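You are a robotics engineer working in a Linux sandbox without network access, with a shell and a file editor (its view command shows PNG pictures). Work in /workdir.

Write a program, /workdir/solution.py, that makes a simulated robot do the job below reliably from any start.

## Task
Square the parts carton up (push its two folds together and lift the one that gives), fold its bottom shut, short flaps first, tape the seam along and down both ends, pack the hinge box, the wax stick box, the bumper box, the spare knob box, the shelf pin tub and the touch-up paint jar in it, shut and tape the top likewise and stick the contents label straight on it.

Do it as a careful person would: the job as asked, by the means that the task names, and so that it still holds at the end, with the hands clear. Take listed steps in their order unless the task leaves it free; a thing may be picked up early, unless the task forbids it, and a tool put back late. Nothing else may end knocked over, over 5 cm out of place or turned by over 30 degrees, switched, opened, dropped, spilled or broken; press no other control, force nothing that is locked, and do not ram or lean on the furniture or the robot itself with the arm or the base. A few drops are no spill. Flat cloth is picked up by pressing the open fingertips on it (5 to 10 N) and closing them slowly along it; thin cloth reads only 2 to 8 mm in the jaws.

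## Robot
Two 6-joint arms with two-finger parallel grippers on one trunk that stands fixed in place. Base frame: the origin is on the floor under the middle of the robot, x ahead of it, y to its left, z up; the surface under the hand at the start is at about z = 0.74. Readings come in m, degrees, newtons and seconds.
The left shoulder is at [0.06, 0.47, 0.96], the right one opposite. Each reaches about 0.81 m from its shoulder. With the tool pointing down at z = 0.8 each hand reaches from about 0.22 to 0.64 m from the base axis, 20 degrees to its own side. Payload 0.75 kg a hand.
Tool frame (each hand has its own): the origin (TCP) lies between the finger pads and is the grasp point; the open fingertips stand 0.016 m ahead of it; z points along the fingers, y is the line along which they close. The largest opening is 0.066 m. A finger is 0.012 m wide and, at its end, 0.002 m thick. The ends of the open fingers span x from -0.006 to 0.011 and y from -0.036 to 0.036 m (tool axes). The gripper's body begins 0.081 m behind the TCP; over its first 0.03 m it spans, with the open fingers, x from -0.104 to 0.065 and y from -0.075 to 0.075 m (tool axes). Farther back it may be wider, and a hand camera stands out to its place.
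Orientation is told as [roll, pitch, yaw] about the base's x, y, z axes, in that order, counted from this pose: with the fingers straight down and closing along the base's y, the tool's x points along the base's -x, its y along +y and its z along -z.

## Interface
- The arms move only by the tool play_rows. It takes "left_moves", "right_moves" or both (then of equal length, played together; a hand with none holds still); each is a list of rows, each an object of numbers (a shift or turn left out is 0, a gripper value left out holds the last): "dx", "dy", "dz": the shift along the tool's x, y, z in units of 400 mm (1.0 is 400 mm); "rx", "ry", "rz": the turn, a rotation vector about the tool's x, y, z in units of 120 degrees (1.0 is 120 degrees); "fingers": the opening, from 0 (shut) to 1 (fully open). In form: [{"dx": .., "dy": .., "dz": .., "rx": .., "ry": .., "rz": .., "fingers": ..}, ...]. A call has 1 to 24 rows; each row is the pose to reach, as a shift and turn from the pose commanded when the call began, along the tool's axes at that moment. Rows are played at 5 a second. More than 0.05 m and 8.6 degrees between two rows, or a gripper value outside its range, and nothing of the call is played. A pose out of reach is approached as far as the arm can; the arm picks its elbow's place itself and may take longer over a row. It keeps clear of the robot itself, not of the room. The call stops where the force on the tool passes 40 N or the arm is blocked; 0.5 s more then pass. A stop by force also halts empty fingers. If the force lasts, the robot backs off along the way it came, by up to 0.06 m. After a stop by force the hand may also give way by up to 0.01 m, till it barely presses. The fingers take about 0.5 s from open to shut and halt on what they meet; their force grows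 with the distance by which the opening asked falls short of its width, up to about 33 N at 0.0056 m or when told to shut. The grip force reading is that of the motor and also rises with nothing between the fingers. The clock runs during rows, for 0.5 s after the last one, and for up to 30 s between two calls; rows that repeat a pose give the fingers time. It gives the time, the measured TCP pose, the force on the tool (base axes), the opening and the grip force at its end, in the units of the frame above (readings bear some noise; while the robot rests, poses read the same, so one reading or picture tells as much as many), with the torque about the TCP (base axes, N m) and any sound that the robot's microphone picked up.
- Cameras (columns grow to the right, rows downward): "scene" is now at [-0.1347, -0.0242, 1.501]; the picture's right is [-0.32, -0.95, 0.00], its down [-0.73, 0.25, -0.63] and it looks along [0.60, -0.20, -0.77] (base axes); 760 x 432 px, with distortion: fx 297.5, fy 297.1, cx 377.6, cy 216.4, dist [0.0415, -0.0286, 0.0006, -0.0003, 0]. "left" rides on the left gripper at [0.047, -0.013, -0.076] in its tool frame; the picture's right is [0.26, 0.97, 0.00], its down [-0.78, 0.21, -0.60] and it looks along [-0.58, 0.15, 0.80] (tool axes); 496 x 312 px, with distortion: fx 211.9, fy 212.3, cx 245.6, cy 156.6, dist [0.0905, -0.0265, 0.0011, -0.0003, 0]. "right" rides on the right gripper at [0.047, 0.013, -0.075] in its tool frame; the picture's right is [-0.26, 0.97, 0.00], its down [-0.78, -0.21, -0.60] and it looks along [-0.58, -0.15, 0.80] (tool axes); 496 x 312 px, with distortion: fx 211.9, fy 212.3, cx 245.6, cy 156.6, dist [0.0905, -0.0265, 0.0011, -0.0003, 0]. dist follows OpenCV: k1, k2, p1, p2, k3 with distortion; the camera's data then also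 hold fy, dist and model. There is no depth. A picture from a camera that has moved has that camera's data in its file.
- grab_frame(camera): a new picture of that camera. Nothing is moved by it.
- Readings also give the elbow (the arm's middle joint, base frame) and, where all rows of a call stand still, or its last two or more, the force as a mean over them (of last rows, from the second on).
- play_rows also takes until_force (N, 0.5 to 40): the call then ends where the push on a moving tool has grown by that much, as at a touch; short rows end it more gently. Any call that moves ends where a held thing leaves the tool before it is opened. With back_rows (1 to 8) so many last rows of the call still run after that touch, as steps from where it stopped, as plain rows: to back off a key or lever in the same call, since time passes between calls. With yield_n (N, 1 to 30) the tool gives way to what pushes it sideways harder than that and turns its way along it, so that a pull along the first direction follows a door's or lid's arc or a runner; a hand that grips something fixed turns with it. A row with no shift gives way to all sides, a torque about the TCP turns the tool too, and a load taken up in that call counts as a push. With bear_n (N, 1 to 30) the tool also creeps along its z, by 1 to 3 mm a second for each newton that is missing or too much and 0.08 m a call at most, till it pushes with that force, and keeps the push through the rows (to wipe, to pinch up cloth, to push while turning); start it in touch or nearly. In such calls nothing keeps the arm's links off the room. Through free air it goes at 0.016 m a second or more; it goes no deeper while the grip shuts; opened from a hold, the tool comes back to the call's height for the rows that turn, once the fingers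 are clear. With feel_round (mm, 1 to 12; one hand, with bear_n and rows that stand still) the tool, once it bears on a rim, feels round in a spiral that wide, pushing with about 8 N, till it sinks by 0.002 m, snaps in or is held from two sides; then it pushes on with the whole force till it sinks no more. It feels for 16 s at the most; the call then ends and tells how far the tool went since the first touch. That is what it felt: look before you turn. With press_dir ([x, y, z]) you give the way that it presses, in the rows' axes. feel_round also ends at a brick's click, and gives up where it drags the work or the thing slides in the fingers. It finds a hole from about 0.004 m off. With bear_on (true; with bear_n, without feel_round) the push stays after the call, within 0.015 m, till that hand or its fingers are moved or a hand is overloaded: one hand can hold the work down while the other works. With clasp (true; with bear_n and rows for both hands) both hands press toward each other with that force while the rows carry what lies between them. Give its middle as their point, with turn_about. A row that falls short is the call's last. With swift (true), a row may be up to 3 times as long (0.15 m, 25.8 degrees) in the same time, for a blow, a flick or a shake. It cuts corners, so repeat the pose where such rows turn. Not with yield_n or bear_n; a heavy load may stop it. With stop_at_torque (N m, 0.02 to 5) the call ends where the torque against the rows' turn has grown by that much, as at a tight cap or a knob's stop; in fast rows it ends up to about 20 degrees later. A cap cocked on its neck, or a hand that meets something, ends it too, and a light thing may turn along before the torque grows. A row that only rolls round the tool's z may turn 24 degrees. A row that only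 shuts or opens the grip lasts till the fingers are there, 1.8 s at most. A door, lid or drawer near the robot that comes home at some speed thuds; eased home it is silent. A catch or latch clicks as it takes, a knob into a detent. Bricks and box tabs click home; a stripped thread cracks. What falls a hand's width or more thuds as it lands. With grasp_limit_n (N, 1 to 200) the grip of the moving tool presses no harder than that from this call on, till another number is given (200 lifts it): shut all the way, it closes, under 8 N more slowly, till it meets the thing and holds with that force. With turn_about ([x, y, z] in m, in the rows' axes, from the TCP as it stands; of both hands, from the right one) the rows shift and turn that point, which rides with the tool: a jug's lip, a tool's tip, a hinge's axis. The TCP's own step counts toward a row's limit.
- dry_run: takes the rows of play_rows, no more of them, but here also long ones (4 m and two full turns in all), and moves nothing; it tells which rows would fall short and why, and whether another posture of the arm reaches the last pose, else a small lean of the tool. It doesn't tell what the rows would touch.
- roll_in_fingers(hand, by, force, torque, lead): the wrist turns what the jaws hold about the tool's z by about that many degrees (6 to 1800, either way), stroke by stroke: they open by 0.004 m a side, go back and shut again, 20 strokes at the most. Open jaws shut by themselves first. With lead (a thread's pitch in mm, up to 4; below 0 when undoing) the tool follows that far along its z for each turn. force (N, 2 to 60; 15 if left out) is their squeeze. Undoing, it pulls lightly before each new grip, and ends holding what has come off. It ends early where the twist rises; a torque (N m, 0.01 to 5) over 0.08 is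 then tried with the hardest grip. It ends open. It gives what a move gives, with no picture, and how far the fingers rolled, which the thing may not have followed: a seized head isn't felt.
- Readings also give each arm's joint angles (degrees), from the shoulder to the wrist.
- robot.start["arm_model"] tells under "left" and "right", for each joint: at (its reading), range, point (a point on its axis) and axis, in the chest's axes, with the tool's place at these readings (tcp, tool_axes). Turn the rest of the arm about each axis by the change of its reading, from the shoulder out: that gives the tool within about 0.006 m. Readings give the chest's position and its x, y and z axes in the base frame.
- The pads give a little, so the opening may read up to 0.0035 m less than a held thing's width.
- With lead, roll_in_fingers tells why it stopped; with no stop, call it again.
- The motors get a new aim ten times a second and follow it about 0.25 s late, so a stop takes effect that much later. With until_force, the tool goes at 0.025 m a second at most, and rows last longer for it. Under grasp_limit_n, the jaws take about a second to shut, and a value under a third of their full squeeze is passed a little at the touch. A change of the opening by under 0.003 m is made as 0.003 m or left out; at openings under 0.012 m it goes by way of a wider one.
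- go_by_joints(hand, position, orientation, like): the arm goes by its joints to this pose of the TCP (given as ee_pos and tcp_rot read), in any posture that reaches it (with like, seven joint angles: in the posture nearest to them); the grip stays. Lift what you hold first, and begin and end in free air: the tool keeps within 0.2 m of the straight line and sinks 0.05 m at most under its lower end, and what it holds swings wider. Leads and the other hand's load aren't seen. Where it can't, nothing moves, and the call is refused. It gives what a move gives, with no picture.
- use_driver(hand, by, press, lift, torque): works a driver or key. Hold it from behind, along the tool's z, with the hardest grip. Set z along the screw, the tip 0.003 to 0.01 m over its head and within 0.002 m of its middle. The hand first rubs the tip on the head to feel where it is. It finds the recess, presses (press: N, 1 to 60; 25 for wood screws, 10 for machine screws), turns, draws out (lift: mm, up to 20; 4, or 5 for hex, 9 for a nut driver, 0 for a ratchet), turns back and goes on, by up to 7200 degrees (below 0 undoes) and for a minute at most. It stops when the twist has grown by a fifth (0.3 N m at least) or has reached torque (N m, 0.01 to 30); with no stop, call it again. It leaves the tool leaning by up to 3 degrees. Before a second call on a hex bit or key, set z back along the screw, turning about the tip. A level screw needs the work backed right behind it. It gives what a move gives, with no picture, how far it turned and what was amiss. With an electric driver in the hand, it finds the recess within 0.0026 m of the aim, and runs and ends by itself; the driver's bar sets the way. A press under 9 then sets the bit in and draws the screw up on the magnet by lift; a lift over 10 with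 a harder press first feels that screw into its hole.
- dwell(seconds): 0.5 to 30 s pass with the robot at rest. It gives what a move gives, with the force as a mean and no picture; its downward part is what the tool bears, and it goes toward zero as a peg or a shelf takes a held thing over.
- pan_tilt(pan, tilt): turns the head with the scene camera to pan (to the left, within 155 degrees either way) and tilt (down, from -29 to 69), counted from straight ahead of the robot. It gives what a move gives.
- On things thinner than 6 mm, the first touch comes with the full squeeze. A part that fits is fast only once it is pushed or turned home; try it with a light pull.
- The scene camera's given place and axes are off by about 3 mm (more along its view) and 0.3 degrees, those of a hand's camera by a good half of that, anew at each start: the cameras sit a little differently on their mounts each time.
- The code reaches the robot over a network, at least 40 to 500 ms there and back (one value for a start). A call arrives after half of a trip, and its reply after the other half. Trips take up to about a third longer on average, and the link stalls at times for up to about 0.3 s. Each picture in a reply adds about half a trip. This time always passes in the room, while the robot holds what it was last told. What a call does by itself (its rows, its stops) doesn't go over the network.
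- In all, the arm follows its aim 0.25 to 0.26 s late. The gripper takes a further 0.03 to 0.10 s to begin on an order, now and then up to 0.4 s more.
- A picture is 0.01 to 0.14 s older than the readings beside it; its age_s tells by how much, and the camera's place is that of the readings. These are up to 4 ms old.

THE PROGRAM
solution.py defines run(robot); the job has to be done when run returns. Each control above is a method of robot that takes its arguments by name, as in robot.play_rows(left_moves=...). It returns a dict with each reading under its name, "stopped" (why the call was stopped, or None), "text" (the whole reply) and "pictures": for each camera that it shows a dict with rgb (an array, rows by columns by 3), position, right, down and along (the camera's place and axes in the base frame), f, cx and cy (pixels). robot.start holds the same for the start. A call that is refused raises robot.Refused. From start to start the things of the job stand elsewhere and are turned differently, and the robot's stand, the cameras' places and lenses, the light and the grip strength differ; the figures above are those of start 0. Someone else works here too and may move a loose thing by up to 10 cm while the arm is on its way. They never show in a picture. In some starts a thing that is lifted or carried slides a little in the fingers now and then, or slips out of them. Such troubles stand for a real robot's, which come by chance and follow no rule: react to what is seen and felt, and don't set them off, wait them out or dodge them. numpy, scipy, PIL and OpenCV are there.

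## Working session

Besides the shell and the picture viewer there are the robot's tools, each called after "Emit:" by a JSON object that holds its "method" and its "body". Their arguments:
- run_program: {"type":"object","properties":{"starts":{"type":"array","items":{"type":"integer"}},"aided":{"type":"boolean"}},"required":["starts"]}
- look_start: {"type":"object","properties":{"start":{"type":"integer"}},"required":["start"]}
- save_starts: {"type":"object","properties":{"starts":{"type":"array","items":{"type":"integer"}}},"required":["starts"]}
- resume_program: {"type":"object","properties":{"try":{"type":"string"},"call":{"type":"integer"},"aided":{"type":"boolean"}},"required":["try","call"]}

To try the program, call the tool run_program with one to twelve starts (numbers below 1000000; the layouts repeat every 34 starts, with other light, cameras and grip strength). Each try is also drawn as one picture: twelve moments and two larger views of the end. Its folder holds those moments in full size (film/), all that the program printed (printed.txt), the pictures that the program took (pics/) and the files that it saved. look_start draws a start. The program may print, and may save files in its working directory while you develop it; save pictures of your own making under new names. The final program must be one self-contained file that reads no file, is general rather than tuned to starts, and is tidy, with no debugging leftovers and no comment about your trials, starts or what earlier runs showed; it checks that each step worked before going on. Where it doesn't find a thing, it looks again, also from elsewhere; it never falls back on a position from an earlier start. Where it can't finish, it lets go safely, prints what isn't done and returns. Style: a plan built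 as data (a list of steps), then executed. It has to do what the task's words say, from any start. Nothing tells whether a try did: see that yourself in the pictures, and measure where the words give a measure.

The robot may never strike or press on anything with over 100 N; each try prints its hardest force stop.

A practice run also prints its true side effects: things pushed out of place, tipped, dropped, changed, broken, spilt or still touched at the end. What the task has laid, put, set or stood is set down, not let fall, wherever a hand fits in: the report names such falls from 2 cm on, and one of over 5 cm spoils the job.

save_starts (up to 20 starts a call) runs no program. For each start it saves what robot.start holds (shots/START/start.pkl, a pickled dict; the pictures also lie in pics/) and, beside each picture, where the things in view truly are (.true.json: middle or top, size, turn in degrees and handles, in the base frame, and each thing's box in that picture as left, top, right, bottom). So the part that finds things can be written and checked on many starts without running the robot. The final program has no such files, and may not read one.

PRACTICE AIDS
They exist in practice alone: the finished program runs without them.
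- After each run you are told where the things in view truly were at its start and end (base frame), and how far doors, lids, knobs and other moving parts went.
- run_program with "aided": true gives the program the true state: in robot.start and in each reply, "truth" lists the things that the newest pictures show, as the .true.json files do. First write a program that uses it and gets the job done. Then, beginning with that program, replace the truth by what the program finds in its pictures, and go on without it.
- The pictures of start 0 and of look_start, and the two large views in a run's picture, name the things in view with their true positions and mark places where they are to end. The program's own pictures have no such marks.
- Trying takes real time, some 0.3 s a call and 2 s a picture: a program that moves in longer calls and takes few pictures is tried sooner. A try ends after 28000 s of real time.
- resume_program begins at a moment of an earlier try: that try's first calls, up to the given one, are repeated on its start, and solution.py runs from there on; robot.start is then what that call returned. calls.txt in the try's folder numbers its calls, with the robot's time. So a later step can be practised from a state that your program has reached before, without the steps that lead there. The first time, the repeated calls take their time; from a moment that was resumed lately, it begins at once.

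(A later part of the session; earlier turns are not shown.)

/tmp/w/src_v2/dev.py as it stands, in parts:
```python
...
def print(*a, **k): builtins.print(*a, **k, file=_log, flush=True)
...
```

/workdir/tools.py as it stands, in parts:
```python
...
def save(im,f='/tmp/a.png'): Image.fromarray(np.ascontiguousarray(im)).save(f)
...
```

```bash
cd /workdir; cat tri.sh; ./tri.sh 104 | cut -c1-200; head -50 runs/104_start67/log.txt | cut -c1-200
```

```text
#!/bin/sh
for r in runs/$1_*; do echo "$r: $(grep -E '^(Trouble|FAILED|Looking)|stopped in|REFUSED' $r/log.txt | cut -c1-80 | uniq -c | sed 's/  */ /g; s/Trouble: //; s/the force on the tool passed its.*/F/' | tr '\n' ';' | cut -c1-430)"; done
runs/104_start154:  1 >> REFUSED 109 go_by_joints it found no way there; nothing moved [-26. -2. ; 1 >> 207 ['stopped in row 8 (right hand): the held thing left the tool; the com; 1 something slipped 
runs/104_start172:  1 >> REFUSED 190 go_by_joints it found no way there; nothing moved [ 32. 14. ;
runs/104_start174:  1 >> 83 ['stopped in row 5 (left hand): the held thing left the tool; the comma; 1 something slipped out of the left hand; 1 >> 250 ['stopped in row 6 (left hand): the held thing l
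runs/104_start32:  1 >> REFUSED 838 go_by_joints it found no way there; nothing moved [49. 44. 0.;
runs/104_start59: 
runs/104_start62:  1 >> REFUSED 168 go_by_joints it found no way there; nothing moved [ -20. -0.;
runs/104_start64:  1 >> REFUSED 506 go_by_joints it found no way there; nothing moved [ 37. 7. ; 1 >> 625 ['stopped in row 7 (left hand): the held thing left the tool; the comm; 1 something slipped ou
runs/104_start65:  1 >> REFUSED 467 go_by_joints it found no way there; nothing moved [ 44. -5. ;
runs/104_start66:  1 >> REFUSED 864 go_by_joints it found no way there; nothing moved [49. 44. 0.;
runs/104_start67:  4 cannot find the label; 1 FAILED 1;
runs/104_start96:  1 the right hand finds no grip on the hinge box; 1 >> REFUSED 160 go_by_joints it found no way there; nothing moved [ -30. 1.;
runs/104_start97:  1 >> 87 ['stopped in row 5 (left hand): F; 1 >> REFUSED 134 go_by_joints it found no way there; nothing moved [ -25. 4.; 1 >> REFUSED 157 go_by_joints it found no way there; nothing
== 0 calibrate the arms and cameras t=0 real 0
{'left': np.int64(7), 'right': np.int64(6), 'scene': np.int64(3)} [ 0.4788 -0.3951]
KEEP 0 calibrate the arms and cameras time 120.9 n 58
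== 1 find the things t=121 real 158
#67 see label [ 150. -139.] -10 [0.75 0.55]
#70 see label [ 149. -138.] -11 [0.76 0.48]
#73 see label [ 151. -140.] -10 [0.75 0.55]
Trouble: cannot find the label
#82 see label [ 150. -139.] -10 [0.75 0.55]
#85 see label [ 150. -139.] -10 [0.76 0.52]
#88 see label [ 151. -140.] -10 [0.75 0.6 ]
Trouble: cannot find the label
#97 see label [ 150. -139.] -10 [0.75 0.55]
#100 see label [ 149. -138.] -10 [0.76 0.52]
#103 see label [ 150. -140.] -10 [0.74 0.55]
Trouble: cannot find the label
#112 see label [ 150. -139.] -10 [0.75 0.5 ]
#115 see label [ 150. -138.] -10 [0.76 0.48]
#118 see label [ 150. -140.] -10 [0.74 0.5 ]
Trouble: cannot find the label
FAILED 1
```

```bash
cd /workdir && grep -n "def find_label" -A42 src/finding.py; ls runs/104_start67/ runs/104_start67/pics | tr '\n' ' ' | cut -c1-1500; python3 - <<'E'
from PIL import Image
import glob
f=sorted(glob.glob('/workdir/runs/104_start67/pics/*_scene.png'))
im=Image.open(f[7]); print(f[7]); im.resize((1520,864),Image.LANCZOS).save('/tmp/a.png')
E
```

```text
81:def find_label(view, low, high, level=LABEL_LEVEL, yaw=0.0):
82-    xs, ys = grid(low, high, 0.003)
83-    x, score = match(view.top_view(view.tint("white"), xs, ys, level), xs, ys, border(LABEL - 0.01), border(LABEL + 0.016),
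84-                     yaw + np.arange(-44, 45, 4))
85-    return Feeder(x, x[2], level), score
86-
87-
88-def fit_label(feeder, views):
89-    def sheet(x):
90-        """A bright label looks a little larger than it is."""
91-        return level_shape(border(LABEL + x[3], 1) + feeder.middle[2] * Z)(x)
92-
93-    x, share = fit_shape(sheet, lambda view, points: [("white", outline(view, points))], [*feeder.middle[:2], feeder.yaw, 0.002],
94-                         vec(*LEVEL_SPREAD, 0.001), views, (0.008, 0.004, 0.002))
95-    return Feeder(x, x[2], feeder.middle[2]), share
96-
97-
98-def fit_hanging_label(pinch, axes, side, view):
99-    """How far the label has pivoted from these axes between the fingertips at pinch, and how well it fits. It droops and twists."""
100-    def sheet(x):
101-        thirds = [LABEL[0] / 3 * rot(Y, slope) @ X for slope in x[5:]]
102-        spine = np.cumsum([-LABEL[0] / 2 * X] + thirds, 0)
103-        points = np.vstack([spine + LABEL[1] / 2 * Y, spine[::-1] - LABEL[1] / 2 * Y]) - PINCH
104-        return pinch + x[:3] + points[::side] @ (axes * [1, side, 1] @ rot(Z, x[3] - 3) @ rot(X, x[4] + 13)).T
105-
106-    edges, spread = [("bright", [(k, (k + 1) % 8) for k in range(8)])], vec(0.005, 0.005, 0.003, 10, 8, 5, 5, 5)
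107-    x, share = best_fit(fit_shape(sheet, lambda view, points: edges, [0, 0, 0, pivot, 0, 7, 25, 31], spread, [view], (0.012, 0.006, 0.003))
108-                        for pivot in (0, -12, 12, -25, 25))
109-    return x[3], share
110-
111-
112-def find_card(view, mark):
113-    """A block to keep clear of: the instruction card from its lower edge on or, if that is hidden, all behind the marked place."""
114-    xs, ys = grid(mark + vec(0.17, -0.3, 0), mark + vec(0.4, 0.45, 0), 0.004)
115-    edge = np.linspace(-0.2 * Y, 0.2 * Y, 40)
116-    x, score = match(view.top_view(view.tint("white"), xs, ys, TABLE), xs, ys, np.vstack([edge + 0.006 * X, edge + 0.014 * X]),
117-                     np.vstack([edge - 0.008 * X, edge - 0.02 * X, 1.2 * edge[[0, 1, 2, -3, -2, -1]] + 0.006 * X]), range(-27, 28, 3))
118-    if score < 0.25:
119-        return block(mark + vec(0.28, 0.05, 0.13), (0.2, 0.56, 0.26))
120-    return block(vec(*x[:2], TABLE + 0.13) + 0.1 * heading(x[2]), (0.2, 0.44, 0.26), rot(Z, x[2]))
121-
122-
123-def find_gun(view, low, high):
runs/104_start67/: calls.txt film film.png log.txt pics printed.txt solution.py views  runs/104_start67/pics: 000_left.json 000_left.png 000_right.json 000_right.png 000_scene.json 000_scene.png 005_scene.json 005_scene.png 008_scene.json 008_scene.png 011_scene.json 011_scene.png 015_left.json 015_left.png 019_left.json 019_left.png 023_left.json 023_left.png 027_left.json 027_left.png 032_left.json 032_left.png 036_left.json 036_left.png 040_left.json 040_left.png 047_right.json 047_right.png 051_right.json 051_right.png 055_right.json 055_right.png 059_right.json 059_right.png 064_right.json 064_right.png 068_right.json 068_right.png 072_right.json 072_right.png 079_scene.json 079_scene.png 082_scene.json 082_scene.png 085_scene.json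 085_scene.png 088_scene.json 088_scene.png 091_scene.json 091_scene.png 094_scene.json 094_scene.png 097_scene.json 097_scene.png 100_scene.json 100_scene.png 103_scene.json 103_scene.png 106_scene.json 106_scene.png 109_scene.json 109_scene.png 112_scene.json 112_scene.png 115_scene.json 115_scene.png 118_scene.json 118_scene.png 121_scene.json 121_scene.png 124_scene.json 124_scene.png 127_scene.json 127_scene.png 130_scene.json 130_scene.png 133_scene.json 133_scene.png 136_scene.json 136_scene.png 138_scene.json 138_scene.png 
/workdir/runs/104_start67/pics/088_scene.png
```

View /tmp/a.png

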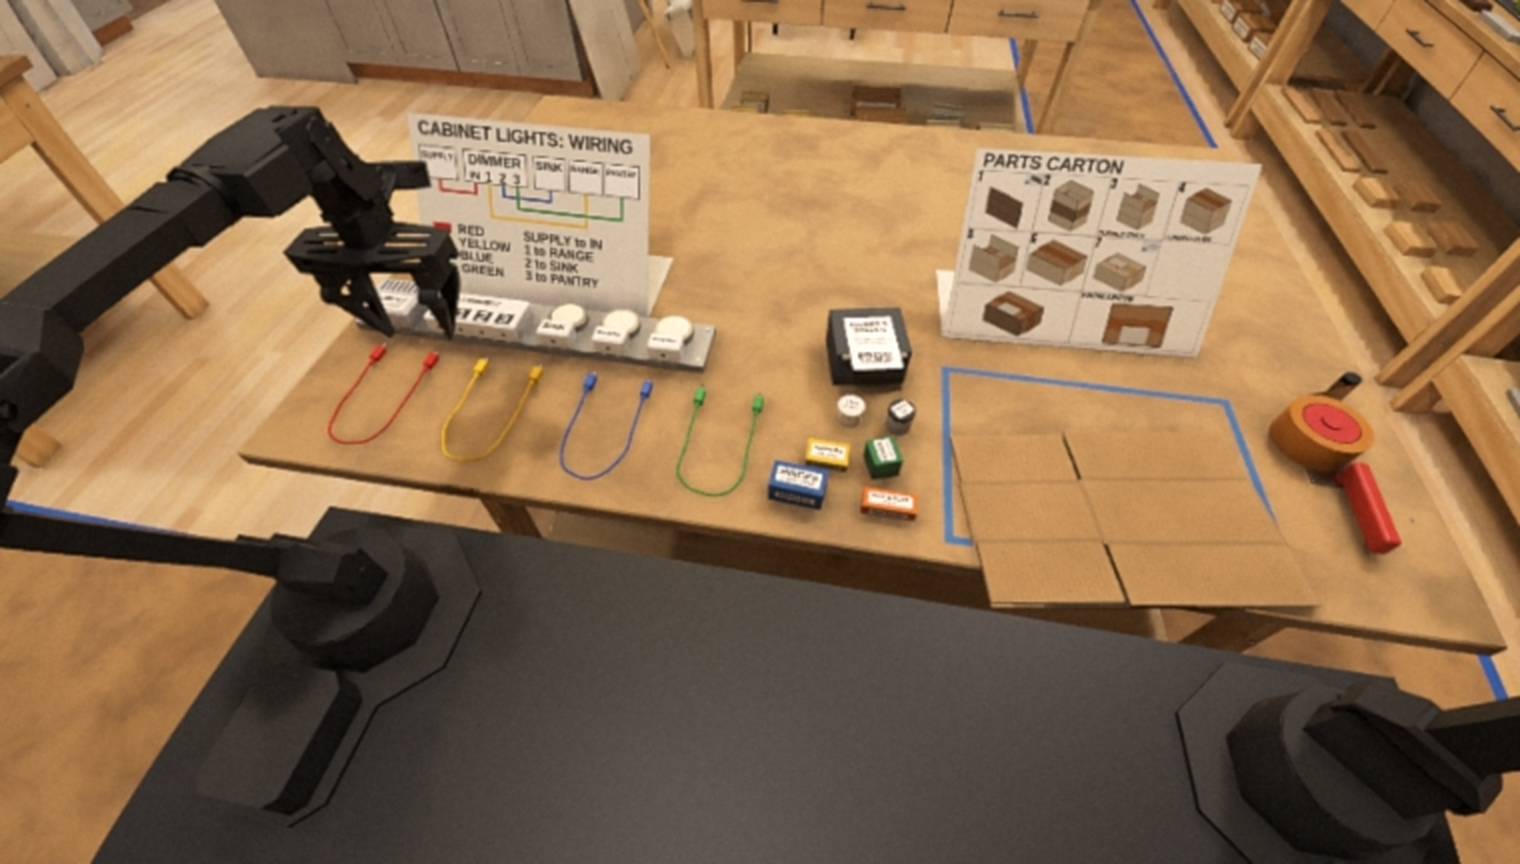

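```bash
cd /workdir && cat src/cam.py | sed -n 1,140p | cut -c1-190; grep -n "def match" -A32 src/vision.py; grep -n "def best_fit" -A4 src/vision.py
```

```text
# ---------------------------------------------------------------- cameras

class View:
    """A picture with its camera model."""

    def __init__(self, picture):
        self.rgb = np.ascontiguousarray(picture["rgb"])
        self.height, self.width = self.rgb.shape[:2]
        self.p = np.array(picture["position"], float)
        u, _, vt = np.linalg.svd(np.column_stack([picture["right"], picture["down"], picture["along"]]))
        self.R = u @ vt
        self.f = vec(picture["f"], picture.get("fy", picture["f"]))
        self.centre = vec(picture["cx"], picture["cy"])
        self.dist = np.array(picture.get("dist", np.zeros(5)), float)

    def carry(self, old, new):
        """Move the camera with its hand from one tool pose to another."""
        R = new[1] @ old[1].T
        self.p, self.R = new[0] + R @ (self.p - old[0]), R @ self.R

    def adjusted(self, fix):
        """The camera pose after a small shift (mm) and turn (degrees) on its mount."""
        return self.p + self.R @ fix[:3] / 1000, self.R @ turned(fix[3:])

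    def _distort(self, x, y):
        k1, k2, p1, p2, k3 = self.dist
        r = np.minimum(x * x + y * y, 2.6)
        g = 1 + r * (k1 + r * (k2 + r * k3))
        return np.stack([x * g + 2 * p1 * x * y + p2 * (r + 2 * x * x),
                         y * g + p1 * (r + 2 * y * y) + 2 * p2 * x * y], -1)

    def project(self, points):
        c = (np.asarray(points, float) - self.p) @ self.R
        depth = np.maximum(c[..., 2], 1e-3)
        x, y = np.clip(c[..., 0] / depth, -4, 4), np.clip(c[..., 1] / depth, -4, 4)
        return np.where(c[..., 2:] > 0.01, self._distort(x, y) * self.f + self.centre, -1000.0)

    def local_rays(self, pixels):
        wanted = (np.asarray(pixels, float) - self.centre) / self.f
        n = wanted.copy()
        for _ in range(10):
            n = n + wanted - self._distort(n[..., 0], n[..., 1])
        return np.concatenate([n, np.ones_like(n[..., :1])], -1)

    def shows(self, pixels, margin=2):
        return np.all((pixels > margin) & (pixels < vec(self.width, self.height) - 1 - margin), -1)

    def sample(self, image, pixels):
        shape = pixels.shape[:-1]
        grid = np.clip(pixels, -10, 3000).astype(np.float32).reshape(shape[0], -1, 2)
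        return cv2.remap(image, grid[..., 0], grid[..., 1], cv2.INTER_LINEAR).reshape(shape + image.shape[2:])

    def top_view(self, image, xs, ys, z=TABLE):
        """The image laid on a level plane; rows follow xs, columns ys."""
        x, y = np.meshgrid(xs, ys, indexing="ij")
        return self.sample(image, self.project(np.stack([x, y, np.full_like(x, z)], -1)))


# ---------------------------------------------------------------- calibration on the taped rectangle

MARK = vec(0.328, 0.438)


def blueness(view):
    rgb = view.rgb.astype(np.float32) + 6
    return cv2.GaussianBlur(np.log(rgb[..., 2] / rgb[..., 0]), (0, 0), 0.6)


def find_mark(view):
    """Middle of the blue rectangle on the bench, from a picture that shows most of it."""
    xs, ys = np.arange(0.0, 0.95, 0.003), np.arange(-0.9, 0.25, 0.003)
    top = view.top_view(blueness(view), xs, ys)
    half = np.round(MARK / 0.006).astype(int)
    template = np.zeros(2 * half + 1, np.float32)
    template[[0, -1], :] = template[:, [0, -1]] = 1
    ridges = [np.clip(np.minimum(top - np.roll(top, 6, axis), top - np.roll(top, -6, axis)), 0, 0.8) for axis in (0, 1)]
    score = cv2.filter2D(np.maximum(*ridges), -1, template / template.sum())
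    i, j = np.unravel_index(score.argmax(), score.shape)
    if score[i, j] < 0.15:
        raise Trouble("the marked work place is not in view")
    return vec(xs[i], ys[j])


def tape_sightings(view, mark, reach):
    """Rays to the middle line of the rectangle's tape, each with the outward normal of its side.

    The near side lies by the bench's edge, where a wide search would find the lines on the floor."""
    across = np.arange(-reach - 0.014, reach + 0.014, 0.0005)
    blue, bright = blueness(view), view.rgb.astype(np.float32).sum(2)
    rays, normals = [], []
    for normal, along in [(X, Y), (Y, X), (-Y, X)] + [(-X, Y)] * (reach < 0.02):
        middle = np.r_[mark, TABLE] + normal * np.r_[MARK / 2, 0]
        points = middle + np.linspace(-0.46, 0.46, 26)[:, None] * along * np.r_[MARK, 0]
        pixels = view.project(points[:, None] + across[:, None] * normal)
        for point, b, light, seen in zip(points, view.sample(blue, pixels), view.sample(bright, pixels), view.shows(pixels)):
            if seen.sum() < 44:
                continue
            peak = np.argmax(np.where(seen & (light > 150), b, -9))
            base = np.percentile(b[seen], 25)
            level = (b[peak] + base) / 2
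            low = high = peak
            while low > 0 and b[low] > level:
                low -= 1
            while high < len(b) - 1 and b[high] > level:
                high += 1
            if b[peak] - base < 0.7 or low < 6 or high > len(b) - 7 or not seen[[low - 6, high + 6]].all():
                continue
            if max(b[low - 6], b[high + 6]) > base + 0.4:
                continue
            start = across[low] + 0.0005 * (level - b[low]) / (b[low + 1] - b[low])
            end = across[high] - 0.0005 * (level - b[high]) / (b[high - 1] - b[high])
            if 0.008 < end - start < 0.018:
                rays.append(view.local_rays(view.project(point + normal * (start + end) / 2)))
                normals.append(normal[:2])
    return np.reshape(rays, (-1, 3)), np.reshape(normals, (-1, 2))


def tape_misfit(view, mark, rays, normals):
    """Distances in pixels between the sightings and the rectangle."""
    d = rays @ view.R.T
    t = (TABLE - view.p[2]) / d[:, 2]
    off = ((view.p[:2] + d[:, :2] * t[:, None] - mark) * normals).sum(1) - np.abs(normals) @ MARK / 2
    return off / t * view.f[0] / np.hypot(1, (d[:, :2] * normals).sum(1) / d[:, 2])


def fit_calibration(shots, mark):
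    """The errors of the joints, mounts and cameras, and the rectangle's middle, that explain the shots (camera, view, joints).

    Each camera has 17 numbers: its shift (mm) and turn, its arm's joint offsets and the shift (mm) and tilt of the arm's mount."""
    cameras = HANDS + ("scene",)
    arm_spread = [1.0, 1.0, 3.5, 0.15, 0.15, 0.15, 1.0, 0.4, 0.5, 3.0, 2.0, 3.0, 5.0, 3.0, 2.0, 0.3, 0.3]
    spread = np.r_[arm_spread, arm_spread, 1.5, 1.5, 5.0, 0.3, 0.3, 0.3, 30, 30]
    given = [(view.p, view.R) for _, view, _ in shots]

    def errors(x):
        part = {camera: x[17 * k:][:17] for k, camera in enumerate(cameras)}
        return {"camera": {camera: part[camera][:6] for camera in cameras},
                "offset": {hand: np.radians(part[hand][6:12]) for hand in HANDS},
153:def match(top, xs, ys, plus, minus, yaws):
154-    """Place and yaw at which a top view has the most contrast, and that contrast."""
155-    scores = np.array([contrast(top, xs[1] - xs[0], plus, minus, yaw) for yaw in yaws])
156-    k, i, j = np.unravel_index(scores.argmax(), scores.shape)
157-    return vec(xs[i], ys[j], yaws[k]), float(scores.max())
158-
159-
160-def grid(low, high, step):
161-    return np.arange(low[0], high[0], step), np.arange(low[1], high[1], step)
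162-
163-
164-def border(size, count=16):
165-    """Points round a level rectangle."""
166-    ends = corners(block(np.zeros(3), (*size, 0)))[[0, 2, 6, 4]]
167-    return np.vstack([np.linspace(a, b, count, endpoint=False) for a, b in zip(ends, np.roll(ends, 1, 0))])
168-
169-
170-def peaks(image, count, apart):
171-    """Indices of the highest places of an image."""
172-    rows, columns = np.nonzero((image == ndimage.maximum_filter(image, apart)) & (image > 0.08))
173-    return sorted(zip(rows, columns), key=lambda at: -image[at])[:count]
132:def best_fit(fits):
133-    return max(fits, key=lambda fit: fit[1])
134-
135-
136-def in_and_around(view, points):
```

Emit:
{"method": "save_starts", "body": {"starts": [200,201,202,203,204,205,206,207,208,209,210,211,212,213,214,215,216,217,218,219]}}

```text
shots/200: start.pkl, pics/000_scene.true.json, pics/000_right.true.json, pics/000_left.true.json
shots/201: start.pkl, pics/000_scene.true.json, pics/000_right.true.json, pics/000_left.true.json
shots/202: start.pkl, pics/000_scene.true.json, pics/000_right.true.json, pics/000_left.true.json
shots/203: start.pkl, pics/000_scene.true.json, pics/000_right.true.json, pics/000_left.true.json
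shots/204: start.pkl, pics/000_scene.true.json, pics/000_right.true.json, pics/000_left.true.json
shots/205: start.pkl, pics/000_scene.true.json, pics/000_right.true.json, pics/000_left.true.json
shots/206: start.pkl, pics/000_scene.true.json, pics/000_right.true.json, pics/000_left.true.json
shots/207: start.pkl, pics/000_scene.true.json, pics/000_right.true.json, pics/000_left.true.json
shots/208: start.pkl, pics/000_scene.true.json, pics/000_right.true.json, pics/000_left.true.json
shots/209: start.pkl, pics/000_scene.true.json, pics/000_right.true.json, pics/000_left.true.json
shots/210: start.pkl, pics/000_scene.true.json, pics/000_right.true.json, pics/000_left.true.json
shots/211: start.pkl, pics/000_scene.true.json, pics/000_right.true.json, pics/000_left.true.json
shots/212: start.pkl, pics/000_scene.true.json, pics/000_right.true.json, pics/000_left.true.json
shots/213: start.pkl, pics/000_scene.true.json, pics/000_right.true.json, pics/000_left.true.json
shots/214: start.pkl, pics/000_scene.true.json, pics/000_right.true.json, pics/000_left.true.json
shots/215: start.pkl, pics/000_scene.true.json, pics/000_right.true.json, pics/000_left.true.json
shots/216: start.pkl, pics/000_scene.true.json, pics/000_right.true.json, pics/000_left.true.json
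shots/217: start.pkl, pics/000_scene.true.json, pics/000_right.true.json, pics/000_left.true.json
shots/218: start.pkl, pics/000_scene.true.json, pics/000_right.true.json, pics/000_left.true.json
shots/219: start.pkl, pics/000_scene.true.json, pics/000_right.true.json, pics/000_left.true.json
```

```bash
cd /workdir; sed -n 1,152p src/vision.py | cut -c1-190; grep -n "def look" -A16 src/world.py src/core.py | cut -c1-190
```

```text
# ---------------------------------------------------------------- fitting shapes to pictures

# A tint is the least of some sums of a pixel's redness, blueness and lightness, counted from those of the bench, and one.
TINTS = {"blue": [(0, 2.0, 0, -0.4)], "green": [(-1.7, 0, 0, 0), (-1.7, -1.7, 0, 0)], "yellow": [(0, -1.8, 0, 0), (-2.7, -1.8, 0, 0)],
         "orange": [(3.3, 0, 0, -0.1)], "red": [(1.1, 1.1, 0, -0.15), (2.0, 0, 0, -0.3)], "grey": [(0, 4.5, 0, 0), (0, -4.5, 0, 3.0)],
         "dark": [(0, 4.5, -0.9, -0.3), (0, -4.5, 0, 3.0)], "bright": [(0, 4.5, 0, 0), (0, 0, 1.5, 0)],
         "white": [(0, 4.5, 0, 0), (0, -4.5, 0, 3.0), (0, 0, 1.0, 0.7)], "wood": [(4, 0, 0, 1.3), (-4, 0, 0, 1.4), (0, 4, 0, 1.6), (0, -6, 0, 1.4)]}


class Sight(View):
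    """A view that knows its colours and where the arms stand in its way."""

    def __init__(self, view, balls):
        self.__dict__.update(view.__dict__)
        self.balls, self.maps = balls, {}
        logs = np.log(cv2.GaussianBlur(self.rgb.astype(np.float32), (0, 0), 0.6) + 8)
        red, blue, light = logs[..., 0] - logs[..., 1], logs[..., 2] - logs[..., 1], logs.mean(2)
        wood = (np.abs(red - 0.24) < 0.16) & (np.abs(blue + 0.42) < 0.18) & (light > 4.4)
        usual = (0.215, -0.39, 4.95)
        self.red, self.blue, self.light = (m - (np.median(m[wood]) if wood.mean() > 0.05 else u) for m, u in zip((red, blue, light), usual))

    def balance(self, points):
        """Count the colours from those at these points, such as a carton's shaded floor."""
        pixels, self.maps = self.project(points), {}
        self.red, self.blue, self.light = (m - np.median(self.sample(m, pixels)) for m in (self.red, self.blue, self.light))

    def tint(self, name):
        """How much each pixel has of a colour, from 0 to 1."""
        if name not in self.maps:
            sums = [a * self.red + b * self.blue + c * self.light + d for a, b, c, d in TINTS[name]]
            self.maps[name] = np.clip(np.min(sums, 0), 0, 1).astype(np.float32)
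        return self.maps[name]

    def sees(self, points, blocks=()):
        """Which points lie in the picture, with neither an arm nor one of the blocks before them."""
        rays = points - self.p
        far = np.linalg.norm(rays, axis=1)
        rays = rays / far[:, None]
        centres, radii = self.balls[0] - self.p, self.balls[1] + 0.003
        along = rays @ centres.T
        hidden = ((centres ** 2).sum(1) - along ** 2 < radii ** 2) & (along > 0) & (along < far[:, None])
        seen = self.shows(self.project(points), 3) & ~hidden[:, np.linalg.norm(centres, axis=1) > radii + 0.004].any(1)
        for centre, R, half in blocks:
            ends = (np.stack([-half, half])[:, None] - (self.p - centre) @ R) / (rays @ R + 1e-12)
            enter, leave = ends.min(0).max(1), ends.max(0).min(1)
            seen &= ~((enter < leave) & (enter > 0) & (enter < far - 0.012))
        return seen


def corners(b):
    return b[0] + (np.array([(x, y, z) for x in (-1, 1) for y in (-1, 1) for z in (-1, 1)]) * b[2]) @ b[1].T


def ring(centre, radius):
    return centre + radius * np.array([heading(a) for a in range(0, 360, 20)])


def outline(view, points, first=0):
    """The edges round a convex part, as pairs of indices counted from first."""
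    hull = first + cv2.convexHull(view.project(points).astype(np.float32), returnPoints=False)[:, 0]
    return list(zip(hull, np.roll(hull, -1)))


def edge_points(view, points, edges, blocks=(), spacing=4.0):
    """Visible places along the edges: their weights on the points, their pixels and the edges' normals there."""
    pixels, rows, directions = view.project(points), [], []
    for a, b in edges:
        n = int(np.clip(np.linalg.norm(pixels[a] - pixels[b]) / spacing, 1, 24))
        weights = np.zeros((n, len(points)))
        weights[:, b] = (np.arange(n) + 0.5) / n
        weights[:, a] = 1 - weights[:, b]
        rows.append(weights)
        directions += [points[b] - points[a]] * n
    weights = np.vstack(rows)
    seen = view.sees(weights @ points, blocks)
    places = weights[seen] @ points
    at = view.project(places)
    along = view.project(places + 0.01 * np.array(directions)[seen]) - at
    return weights[seen], at, along[:, ::-1] * [1, -1] / (np.linalg.norm(along, axis=1)[:, None] + 1e-9)


def edge_strength(view, tint, at, normals, offsets):
    """How much like an edge the picture is at offsets (half a pixel apart) along the normals.

    For a tint that is its fall toward the outside, for "line" a dark line, for "any" a step or line in the brightness."""
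    wide = np.r_[offsets[0] - np.arange(4, 0, -1) / 2, offsets, offsets[-1] + np.arange(1, 5) / 2]
    across = at[:, None] + wide[:, None] * normals[:, None]
    image, along = view.tint(tint) if tint in TINTS else view.light, normals[:, None, ::-1] * [1, -1]
    profile = np.mean([view.sample(image, across + k * along) for k in ((-1, 0, 1) if tint in TINTS else (-2, -1, 0, 1, 2))], 0)
    step = profile[:, 2:-6] - profile[:, 6:-2]
    if tint in TINTS:
        return np.maximum(step, 0)
    line = (profile[:, :-8] + profile[:, 8:]) / 2 - profile[:, 4:-4]
    return 4 * np.tanh((np.hypot(step, line) if tint == "any" else 1.5 * np.maximum(line, 0)) / 0.6)


def fit_shape(shape, edges, x, spread, views, reaches, blocks=lambda x: ()):
    """Parameters near x for which the points shape(x) fit the pictures, and the share of their edges that is found there.

    edges(view, points) gives pairs of a tint and its edges; reaches are the ever shorter distances searched, in metres."""
    x, first = np.array(x, float), np.array(x, float)

    def misfit(x, found):
        points = shape(x)
        return np.concatenate([((view.project(weights @ points) - at) * normals).sum(1) for view, weights, at, normals in found] + [np.zeros(0)])

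    for reach in reaches:
        points, found, looked = shape(x), [], 0
        for view in views:
            span = np.ceil(2 * max(1.5, reach * view.f[0] / np.linalg.norm(points.mean(0) - view.p))) / 2
            offsets = np.arange(-span, span + 0.1, 0.5)
            for tint, pairs in edges(view, points):
                weights, at, normals = edge_points(view, points, pairs, blocks(x))
                looked += len(at)
                if len(at):
                    strength = edge_strength(view, tint, at, normals, offsets)
                    best = (strength * np.exp(-0.7 * (offsets / span) ** 2)).argmax(1)
                    near = strength ** 4 * (np.abs(offsets - offsets[best, None]) < 1.6)
                    good = strength[np.arange(len(at)), best] > 0.17
                    shift = (near @ offsets) / (near.sum(1) + 1e-12)
                    found.append((view, weights[good], (at + shift[:, None] * normals)[good], normals[good]))
        for _ in range(4):
            off = misfit(x, found)
            slopes = np.column_stack([(misfit(x + 0.02 * step, found) - off) / 0.02 for step in np.diag(spread)])
            weighted = slopes.T / (1 + (off / max(0.7, span / 4)) ** 2)
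            x -= spread * np.linalg.solve(weighted @ slopes + np.eye(len(x)), weighted @ off + (x - first) / spread)
    return x, float((np.abs(misfit(x, found)) < 1.3).sum() / max(looked, 12))


def best_fit(fits):
    return max(fits, key=lambda fit: fit[1])


def in_and_around(view, points):
    """Pixels within the outline of the points, and in a band round it."""
    hull = cv2.convexHull(view.project(points).astype(np.float32))[:, 0]
    middle, rim = hull.mean(0), np.vstack([hull + k * (np.roll(hull, 1, 0) - hull) for k in (0, 0.33, 0.67)])
    return [middle + np.array(k)[:, None, None] * (rim - middle) for k in ((0.3, 0.55, 0.7, 0.82), (1.3, 1.5))]


def contrast(top, step, plus, minus, yaw):
    """For each place in a top view: how much higher that is at the points plus than at the points minus, turned by yaw."""
    points = np.vstack([plus, minus])
    weights = np.r_[np.full(len(plus), 1 / len(plus)), np.full(len(minus), -1 / len(minus))]
    half = int(np.linalg.norm(points[:, :2], axis=1).max() / step) + 2
    template = np.zeros((2 * half + 1,) * 2, np.float32)
    np.add.at(template, tuple(np.round((points @ rot(Z, yaw).T)[:, :2] / step).astype(int).T + half), weights)
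    return cv2.filter2D(top, -1, template, borderType=cv2.BORDER_CONSTANT)


src/world.py:140:    def look(self, camera):
src/world.py-141-        view = self.picture(camera)
src/world.py-142-        balls = [arm_balls(hand, arm.q, arm.opening) for hand, arm in self.arm.items()]
src/world.py-143-        return Sight(view, [np.concatenate(parts) for parts in zip(*balls)])
src/world.py-144-
src/world.py-145-    def blocks(self, skip=()):
src/world.py-146-        return [b for name, group in self.things.items() if name not in skip for b in group]
src/world.py-147-
src/world.py-148-    def gauge(self, hand, opening=None, skip=(), other=True, more=()):
src/world.py-149-        """A function of the joint angles: the least distance from the arm to the things and to the other arm.
src/world.py-150-
src/world.py-151-        The robot guards its own body by the joints' readings, so that is checked for the readings as well."""
src/world.py-152-        stack = stacked(self.blocks(skip) + list(more))
src/world.py-153-        mate_true, mate_read = self.balls(OTHER[hand]), self.balls(OTHER[hand], as_read=True)
src/world.py-154-
src/world.py-155-        def room(q):
src/world.py-156-            true, read = self.balls(hand, q, opening), self.balls(hand, q, opening, True)
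```

```bash
cd /workdir && sed -n 1,80p src/finding.py | cut -c1-190; sed -n 123,150p src/finding.py | cut -c1-190; sed -n 1,14p src/things.py; grep -n "def check" -A32 src/dev*.py | cut -c1-200; cat shots/200/pics/000_scene.true.json | head -c 900
```

```text
# ---------------------------------------------------------------- finding the things

def fit_item(item, views, blocks):
    """The item moved to where the pictures show it, and how well it fits there."""
    def moved(x):
        return Item(item.name, vec(x[0], x[1], item.foot[2]), x[2], item.size)

    def shape(x):
        label = border(item.size[:2] * [0.8, 0.55], 1) + (item.foot[2] + item.size[2]) * Z
        return np.vstack([level_shape(label)(x), moved(x).points()])

    def edges(view, points):
        """The label of an oblong box counts too: in a bright light it stands out better than the box."""
        labelled = item.upright and item.name in (HINGES, WAX, BUMPERS)
        return [(item.tint, outline(view, points[4:], 4))] + [("grey", outline(view, points[:4]))] * labelled

    x, share = fit_shape(shape, edges, [*item.foot[:2], item.yaw], vec(0.02, 0.02, 0.01 if item.round else 30), views,
                         (0.012, 0.006, 0.003), lambda x: blocks)
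    return moved(x), share


def filling(item, view):
    """How much of the item's outline the picture fills with its colours."""
    inner = in_and_around(view, item.points())[0].reshape(-1, 2)
    inner = inner[view.shows(inner, 1)]
    if len(inner) < 20:
        return 0.0
    own, grey = (view.sample(view.tint(tint), inner) for tint in (item.tint, "grey"))
    return own.mean() if item.round else min(1.0, own.mean() / 0.3) * np.maximum(own, grey).mean()


def likeness(item, view):
    """How well the picture agrees with the item standing there, from 0 to about 1. Upright, all have a white label on top."""
    around = view.sample(view.tint(item.tint), in_and_around(view, item.points())[1]).mean()
    label, rim = (view.sample(view.light, view.project(ring(item.foot + item.size[2] * Z, r))) for r in (0.007, 0.0175))
    top = np.clip(0.3 + 3 * np.sort(label)[-5], 0, 1)
    if not item.round:
        return (filling(item, view) - around) * (0.5 + 0.5 * top if item.upright else 0.6 - 0.4 * top)
    top *= np.clip(0.5 + (4 if item.name == TUB else -4) * (rim.mean() - 0.05), 0, 1)
    return (filling(item, view) - 0.6 * around) * (0.2 + 0.8 * top)


def find_item(name, view, low, high, blocks):
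    """The likeliest place of an item between two corners of the bench, clear of the blocks, and how sure that is."""
    sample = Item(name, np.zeros(3), 0)
    xs, ys = grid(low, high, 0.003)
    own, white = (view.top_view(view.tint(tint), xs, ys, TABLE + sample.size[2]) for tint in (sample.tint, "white"))
    label, rim, around = (ring(0, size[0] / 2) if sample.round else border(size)
                          for size in (0.35 * sample.size[:2], sample.size[:2] - 0.006, sample.size[:2] + 0.018))
    yaws = range(0, 1 if sample.round else 180, 12)
    scores = np.array([contrast(own, 0.003, rim, around, yaw) + 0.5 * contrast(white, 0.003, label, around if name == TUB else rim, yaw)
                       for yaw in yaws])

    def is_free(item):
        return distances(item.blocks()[0][0][None], stacked(blocks))[0] > 0.012 and view.sees(item.points(), blocks).mean() > 0.2

    options = [(0.0, sample)]
    guesses = [Item(name, vec(xs[i], ys[j], TABLE), yaws[scores[:, i, j].argmax()]) for i, j in peaks(scores.max(0), 40, 5)]
    for guess in sorted(filter(is_free, guesses), key=lambda guess: -likeness(guess, view))[:5]:
        for step in (0.006, 0.004):
            guess = max((Item(name, guess.foot + vec(dx, dy, 0), guess.yaw + turn) for turn in (0, -6, 6)[:len(yaws)]
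                         for dx in (0, -step, step) for dy in (0, -step, step)), key=lambda item: likeness(item, view))
        if likeness(guess, view) > max(0.2, 0.8 * options[-1][0]):
            for shape in [guess] if guess.round or likeness(guess, view) > 0.6 else [guess, guess.on_its_side()]:
                fitted, share = fit_item(shape, [view], blocks)
                if is_free(fitted):
                    options = sorted(options + [(share * likeness(fitted, view), fitted)], key=lambda option: option[0])
    return options[-1][::-1]


def level_shape(points):
    """The function that places points by x, y and yaw."""
    return lambda x: vec(x[0], x[1], 0) + points @ about_z(np.radians(x[2])).T


LEVEL_SPREAD = vec(0.02, 0.02, 10)


def find_gun(view, low, high):
    xs, ys = grid(low, high, 0.003)
    plus = np.vstack([ring(HUB, 0.025), border((0.11, 0.006), 5) + 0.005 * X])
    minus = np.vstack([ring(HUB, 0.048), border((0.15, 0.075), 5)])
    x, score = match(view.top_view(view.tint("red"), xs, ys, GUN_LEVEL + 0.02), xs, ys, plus, minus, range(-60, 61, 4))
    return Gun(x, x[2]), score


def gun_edges(view, points):
    return [("red", outline(view, points[:18]) + outline(view, points[18:], 18))]


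def fallen_gun_edges(view, points):
    return [("orange", outline(view, points[:36])), ("red", outline(view, points[36:], 36))]


def fit_gun(gun, views, blocks=()):
    def moved(x):
        return Gun(x, wrap(x[2]), gun.roll, gun.spin)

    points, edges = (np.vstack([GUN_ROLL, GUN_RED[18:]]), fallen_gun_edges) if gun.roll else (GUN_RED, gun_edges)
    x, share = fit_shape(lambda x: moved(x).at(points), edges, [*gun.handle[:2], gun.yaw], LEVEL_SPREAD, views, (0.014, 0.007, 0.003),
                         lambda x: blocks)
    return moved(x), share


def guess_fallen_gun(view, low, high):
    """For each way in which the gun can rest, the places that suit the picture best; it is found by its handle."""


# ---------------------------------------------------------------- the other things of the job

HINGES, WAX, BUMPERS, KNOB, TUB, JAR = ("hinge box", "wax stick box", "bumper box", "spare knob box", "shelf pin tub",
                                        "touch-up paint jar")
ITEMS = {HINGES: ("blue", (0.078, 0.044, 0.040)), WAX: ("orange", (0.075, 0.032, 0.022)), BUMPERS: ("yellow", (0.062, 0.040, 0.020)),
         KNOB: ("green", (0.046, 0.042, 0.040)), TUB: ("grey", (0.041, 0.041, 0.034)), JAR: ("dark", (0.041, 0.041, 0.042))}


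class Item:
    """A thing to pack: the middle of its underside and the direction of its length."""

    def __init__(self, name, foot, yaw, size=None):
src/dev2.py:10:def check(g, name, thing, *scores):
src/dev2.py-11-    T = g.fresh; e = ''
src/dev2.py-12-    if isinstance(thing, Item) and name in T: t = T[name]; e = f"{((thing.foot - t['centre'])[:2] * 1000).round()} {0 if thing.round else wrap(thing.yaw - t['yaw'], 180):.0f}" + (f" TIL
src/dev2.py-13-    elif name == 'label' and 'contents label' in T: t = T['contents label']; e = f"{((thing.middle - t['centre'])[:2] * 1000).round()} {thing.yaw - t['yaw'] - 90:.0f}"
src/dev2.py-14-    elif name == 'tape gun' and 'red tape gun' in T: t = T['red tape gun']; e = f"{((thing.handle - t['handles'][0])[:2] * 1000).round()} {thing.yaw - t['yaw']:.0f}"
src/dev2.py-15-    elif isinstance(thing, Flat):
src/dev2.py-16-        e = f'at {thing.middle[:2].round(3)} {thing.yaw:.1f} angle {thing.angle:.0f}'
src/dev2.py-17-        if 'left wall' in T: e += f" err {((thing.at(-.12) - T['left wall']['centre'])[:2] * 1000).round()}"
src/dev2.py-18-    elif name == 'carton':
src/dev2.py-19-        e = f'at {thing.centre[:2].round(3)} {thing.yaw:.1f} sh {thing.shear:.0f} fl {np.round(thing.flaps)}'
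src/dev2.py-20-        try:
src/dev2.py-21-            c, u, a, m, th = box_truth(g, False); sh = (90 - th) * np.sign(np.cross(thing.up, u) @ m)
src/dev2.py-22-            e += f" err {((thing.centre - c) * 1000).round()} {thing.yaw - azimuth(u):.1f} sh {thing.shear - sh:.1f} true" + ''.join(f" {T[n]['now']:.0f}" for n in sorted(T, key=lambda 
src/dev2.py-23-        except Exception: pass
src/dev2.py-24-    print(f'#{g.n} see {name} {e}', np.round(scores, 2))
src/dev2.py-25-SKIP = ('robot', 'arm', 'reply', 'rng', 'fresh', 'placed_for')
src/dev2.py-26-def keep(g, tag=''):
src/dev2.py-27-    if g.reply['time_s'] < 0: return
src/dev2.py-28-    st = dict(job={k: v for k, v in g.__dict__.items() if k not in SKIP}, arms={h: {k: v for k, v in a.__dict__.items() if k in ('sent', 'goal', 'trim', 'load', 'push', 'point', 'offset
src/dev2.py-29-              reply={k: v for k, v in g.reply.items() if k != 'pictures'}, truth=dict(TRUTH), placed_for=getattr(g.placed_for, '__name__', None))
src/dev2.py-30-    dump(st, f"/workdir/cache/k{start_id(None)}_{g.reply['time_s']:.1f}.pkl"); print('KEEP', tag, 'time', g.reply['time_s'], 'n', g.n)
src/dev2.py-31-    open('/workdir/cache/index.txt', 'a').write(f"{os.path.basename(os.getcwd())} start {start_id(None)} time {g.reply['time_s']:.1f} n {g.n} {tag}\n")
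src/dev2.py-32-class _P(pickle.Pickler):
src/dev2.py-33-    def reducer_override(s, o):
src/dev2.py-34-        if type(o).__name__ in ('Item', 'Feeder', 'Gun', 'Flat', 'Carton', 'Clutter', 'Tube') and not isinstance(o, type): return dict, ({'__class': type(o).__name__, **o.__dict__},)
src/dev2.py-35-        return NotImplemented
src/dev2.py-36-def dump(o, f): _P(open(f, 'wb')).dump(o)
src/dev2.py-37-def revive(o):
src/dev2.py-38-    if isinstance(o, dict):
src/dev2.py-39-        d = {k: revive(v) for k, v in o.items()}
src/dev2.py-40-        if '__class' in d: c = globals()[d.pop('__class')]; x = c.__new__(c); x.__dict__.update({**({'spin': 0} if c is Gun else {}), **d}); return x
src/dev2.py-41-        return d
src/dev2.py-42-    return type(o)(revive(v) for v in o) if type(o) in (list, tuple) else o
{"time_s": 0.0, "things": [{"name": "parts carton", "centre": [0.437, -0.301, 0.742], "size": [0.24, 0.101, 0.004], "yaw": -88.0, "tilt": 0, "foot_top_z": [0.74, 0.743]}, {"name": "hinge box", "centre": [0.332, 0.053, 0.76], "size": [0.078, 0.044, 0.04], "yaw": -143.0, "tilt": 0, "foot_top_z": [0.74, 0.78], "box": [316, 190, 351, 229]}, {"name": "parts carton inside", "top": [0.393, -0.303, 0.828], "size": [0.228, 0.158], "yaw": -88.0}, {"name": "wax stick box", "centre": [0.322, -0.113, 0.751], "size": [0.075, 0.032, 0.022], "yaw": 60.0, "tilt": 0, "foot_top_z": [0.74, 0.762], "box": [386, 197, 419, 221]}, {"name": "bumper box", "centre": [0.423, 0.034, 0.75], "size": [0.062, 0.04, 0.02], "yaw": -105.0, "tilt": 0, "foot_top_z": [0.74, 0.76], "box": [326, 172, 354, 191]}, {"name": "spare knob box", "centre": [0.421, -0.06, 0.76], "size": [0.046, 0.042, 0.04], "yaw": -21.0, "tilt": 0, "fo
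```

Emit:
{"method": "save_starts", "body": {"starts": [220,221,222,223,224,225,226,227,228,229,230,231,232,233,234,235,236,237,238,239]}}

```text
shots/220: start.pkl, pics/000_scene.true.json, pics/000_right.true.json, pics/000_left.true.json
shots/221: start.pkl, pics/000_scene.true.json, pics/000_right.true.json, pics/000_left.true.json
shots/222: start.pkl, pics/000_scene.true.json, pics/000_right.true.json, pics/000_left.true.json
shots/223: start.pkl, pics/000_scene.true.json, pics/000_right.true.json, pics/000_left.true.json
shots/224: start.pkl, pics/000_scene.true.json, pics/000_right.true.json, pics/000_left.true.json
shots/225: start.pkl, pics/000_scene.true.json, pics/000_right.true.json, pics/000_left.true.json
shots/226: start.pkl, pics/000_scene.true.json, pics/000_right.true.json, pics/000_left.true.json
shots/227: start.pkl, pics/000_scene.true.json, pics/000_right.true.json, pics/000_left.true.json
shots/228: start.pkl, pics/000_scene.true.json, pics/000_right.true.json, pics/000_left.true.json
shots/229: start.pkl, pics/000_scene.true.json, pics/000_right.true.json, pics/000_left.true.json
shots/230: start.pkl, pics/000_scene.true.json, pics/000_right.true.json, pics/000_left.true.json
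shots/231: start.pkl, pics/000_scene.true.json, pics/000_right.true.json, pics/000_left.true.json
shots/232: start.pkl, pics/000_scene.true.json, pics/000_right.true.json, pics/000_left.true.json
shots/233: start.pkl, pics/000_scene.true.json, pics/000_right.true.json, pics/000_left.true.json
shots/234: start.pkl, pics/000_scene.true.json, pics/000_right.true.json, pics/000_left.true.json
shots/235: start.pkl, pics/000_scene.true.json, pics/000_right.true.json, pics/000_left.true.json
shots/236: start.pkl, pics/000_scene.true.json, pics/000_right.true.json, pics/000_left.true.json
shots/237: start.pkl, pics/000_scene.true.json, pics/000_right.true.json, pics/000_left.true.json
shots/238: start.pkl, pics/000_scene.true.json, pics/000_right.true.json, pics/000_left.true.json
shots/239: start.pkl, pics/000_scene.true.json, pics/000_right.true.json, pics/000_left.true.json
```

Emit:
{"method": "save_starts", "body": {"starts": [240,241,242,243,244,245,246,247,248,249,250,251,252,253,254,255,256,257,258,259]}}

```text
shots/240: start.pkl, pics/000_scene.true.json, pics/000_right.true.json, pics/000_left.true.json
shots/241: start.pkl, pics/000_scene.true.json, pics/000_right.true.json, pics/000_left.true.json
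shots/242: start.pkl, pics/000_scene.true.json, pics/000_right.true.json, pics/000_left.true.json
shots/243: start.pkl, pics/000_scene.true.json, pics/000_right.true.json, pics/000_left.true.json
shots/244: start.pkl, pics/000_scene.true.json, pics/000_right.true.json, pics/000_left.true.json
shots/245: start.pkl, pics/000_scene.true.json, pics/000_right.true.json, pics/000_left.true.json
shots/246: start.pkl, pics/000_scene.true.json, pics/000_right.true.json, pics/000_left.true.json
shots/247: start.pkl, pics/000_scene.true.json, pics/000_right.true.json, pics/000_left.true.json
shots/248: start.pkl, pics/000_scene.true.json, pics/000_right.true.json, pics/000_left.true.json
shots/249: start.pkl, pics/000_scene.true.json, pics/000_right.true.json, pics/000_left.true.json
shots/250: start.pkl, pics/000_scene.true.json, pics/000_right.true.json, pics/000_left.true.json
shots/251: start.pkl, pics/000_scene.true.json, pics/000_right.true.json, pics/000_left.true.json
shots/252: start.pkl, pics/000_scene.true.json, pics/000_right.true.json, pics/000_left.true.json
shots/253: start.pkl, pics/000_scene.true.json, pics/000_right.true.json, pics/000_left.true.json
shots/254: start.pkl, pics/000_scene.true.json, pics/000_right.true.json, pics/000_left.true.json
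shots/255: start.pkl, pics/000_scene.true.json, pics/000_right.true.json, pics/000_left.true.json
shots/256: start.pkl, pics/000_scene.true.json, pics/000_right.true.json, pics/000_left.true.json
shots/257: start.pkl, pics/000_scene.true.json, pics/000_right.true.json, pics/000_left.true.json
shots/258: start.pkl, pics/000_scene.true.json, pics/000_right.true.json, pics/000_left.true.json
shots/259: start.pkl, pics/000_scene.true.json, pics/000_right.true.json, pics/000_left.true.json
```

Emit:
{"method": "save_starts", "body": {"starts": [260,261,262,263,264,265,266,267,268,269,270,271,272,273,274,275,276,277,278,279]}}

```text
shots/260: start.pkl, pics/000_scene.true.json, pics/000_right.true.json, pics/000_left.true.json
shots/261: start.pkl, pics/000_scene.true.json, pics/000_right.true.json, pics/000_left.true.json
shots/262: start.pkl, pics/000_scene.true.json, pics/000_right.true.json, pics/000_left.true.json
shots/263: start.pkl, pics/000_scene.true.json, pics/000_right.true.json, pics/000_left.true.json
shots/264: start.pkl, pics/000_scene.true.json, pics/000_right.true.json, pics/000_left.true.json
shots/265: start.pkl, pics/000_scene.true.json, pics/000_right.true.json, pics/000_left.true.json
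shots/266: start.pkl, pics/000_scene.true.json, pics/000_right.true.json, pics/000_left.true.json
shots/267: start.pkl, pics/000_scene.true.json, pics/000_right.true.json, pics/000_left.true.json
shots/268: start.pkl, pics/000_scene.true.json, pics/000_right.true.json, pics/000_left.true.json
shots/269: start.pkl, pics/000_scene.true.json, pics/000_right.true.json, pics/000_left.true.json
shots/270: start.pkl, pics/000_scene.true.json, pics/000_right.true.json, pics/000_left.true.json
shots/271: start.pkl, pics/000_scene.true.json, pics/000_right.true.json, pics/000_left.true.json
shots/272: start.pkl, pics/000_scene.true.json, pics/000_right.true.json, pics/000_left.true.json
shots/273: start.pkl, pics/000_scene.true.json, pics/000_right.true.json, pics/000_left.true.json
shots/274: start.pkl, pics/000_scene.true.json, pics/000_right.true.json, pics/000_left.true.json
shots/275: start.pkl, pics/000_scene.true.json, pics/000_right.true.json, pics/000_left.true.json
shots/276: start.pkl, pics/000_scene.true.json, pics/000_right.true.json, pics/000_left.true.json
shots/277: start.pkl, pics/000_scene.true.json, pics/000_right.true.json, pics/000_left.true.json
shots/278: start.pkl, pics/000_scene.true.json, pics/000_right.true.json, pics/000_left.true.json
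shots/279: start.pkl, pics/000_scene.true.json, pics/000_right.true.json, pics/000_left.true.json
```

Emit:
{"method": "save_starts", "body": {"starts": [280,281,282,283,284,285,286,287,288,289,290,291,292,293,294,295,296,297,298,299]}}

```text
shots/280: start.pkl, pics/000_scene.true.json, pics/000_right.true.json, pics/000_left.true.json
shots/281: start.pkl, pics/000_scene.true.json, pics/000_right.true.json, pics/000_left.true.json
shots/282: start.pkl, pics/000_scene.true.json, pics/000_right.true.json, pics/000_left.true.json
shots/283: start.pkl, pics/000_scene.true.json, pics/000_right.true.json, pics/000_left.true.json
shots/284: start.pkl, pics/000_scene.true.json, pics/000_right.true.json, pics/000_left.true.json
shots/285: start.pkl, pics/000_scene.true.json, pics/000_right.true.json, pics/000_left.true.json
shots/286: start.pkl, pics/000_scene.true.json, pics/000_right.true.json, pics/000_left.true.json
shots/287: start.pkl, pics/000_scene.true.json, pics/000_right.true.json, pics/000_left.true.json
shots/288: start.pkl, pics/000_scene.true.json, pics/000_right.true.json, pics/000_left.true.json
shots/289: start.pkl, pics/000_scene.true.json, pics/000_right.true.json, pics/000_left.true.json
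shots/290: start.pkl, pics/000_scene.true.json, pics/000_right.true.json, pics/000_left.true.json
shots/291: start.pkl, pics/000_scene.true.json, pics/000_right.true.json, pics/000_left.true.json
shots/292: start.pkl, pics/000_scene.true.json, pics/000_right.true.json, pics/000_left.true.json
shots/293: start.pkl, pics/000_scene.true.json, pics/000_right.true.json, pics/000_left.true.json
shots/294: start.pkl, pics/000_scene.true.json, pics/000_right.true.json, pics/000_left.true.json
shots/295: start.pkl, pics/000_scene.true.json, pics/000_right.true.json, pics/000_left.true.json
shots/296: start.pkl, pics/000_scene.true.json, pics/000_right.true.json, pics/000_left.true.json
shots/297: start.pkl, pics/000_scene.true.json, pics/000_right.true.json, pics/000_left.true.json
shots/298: start.pkl, pics/000_scene.true.json, pics/000_right.true.json, pics/000_left.true.json
shots/299: start.pkl, pics/000_scene.true.json, pics/000_right.true.json, pics/000_left.true.json
```

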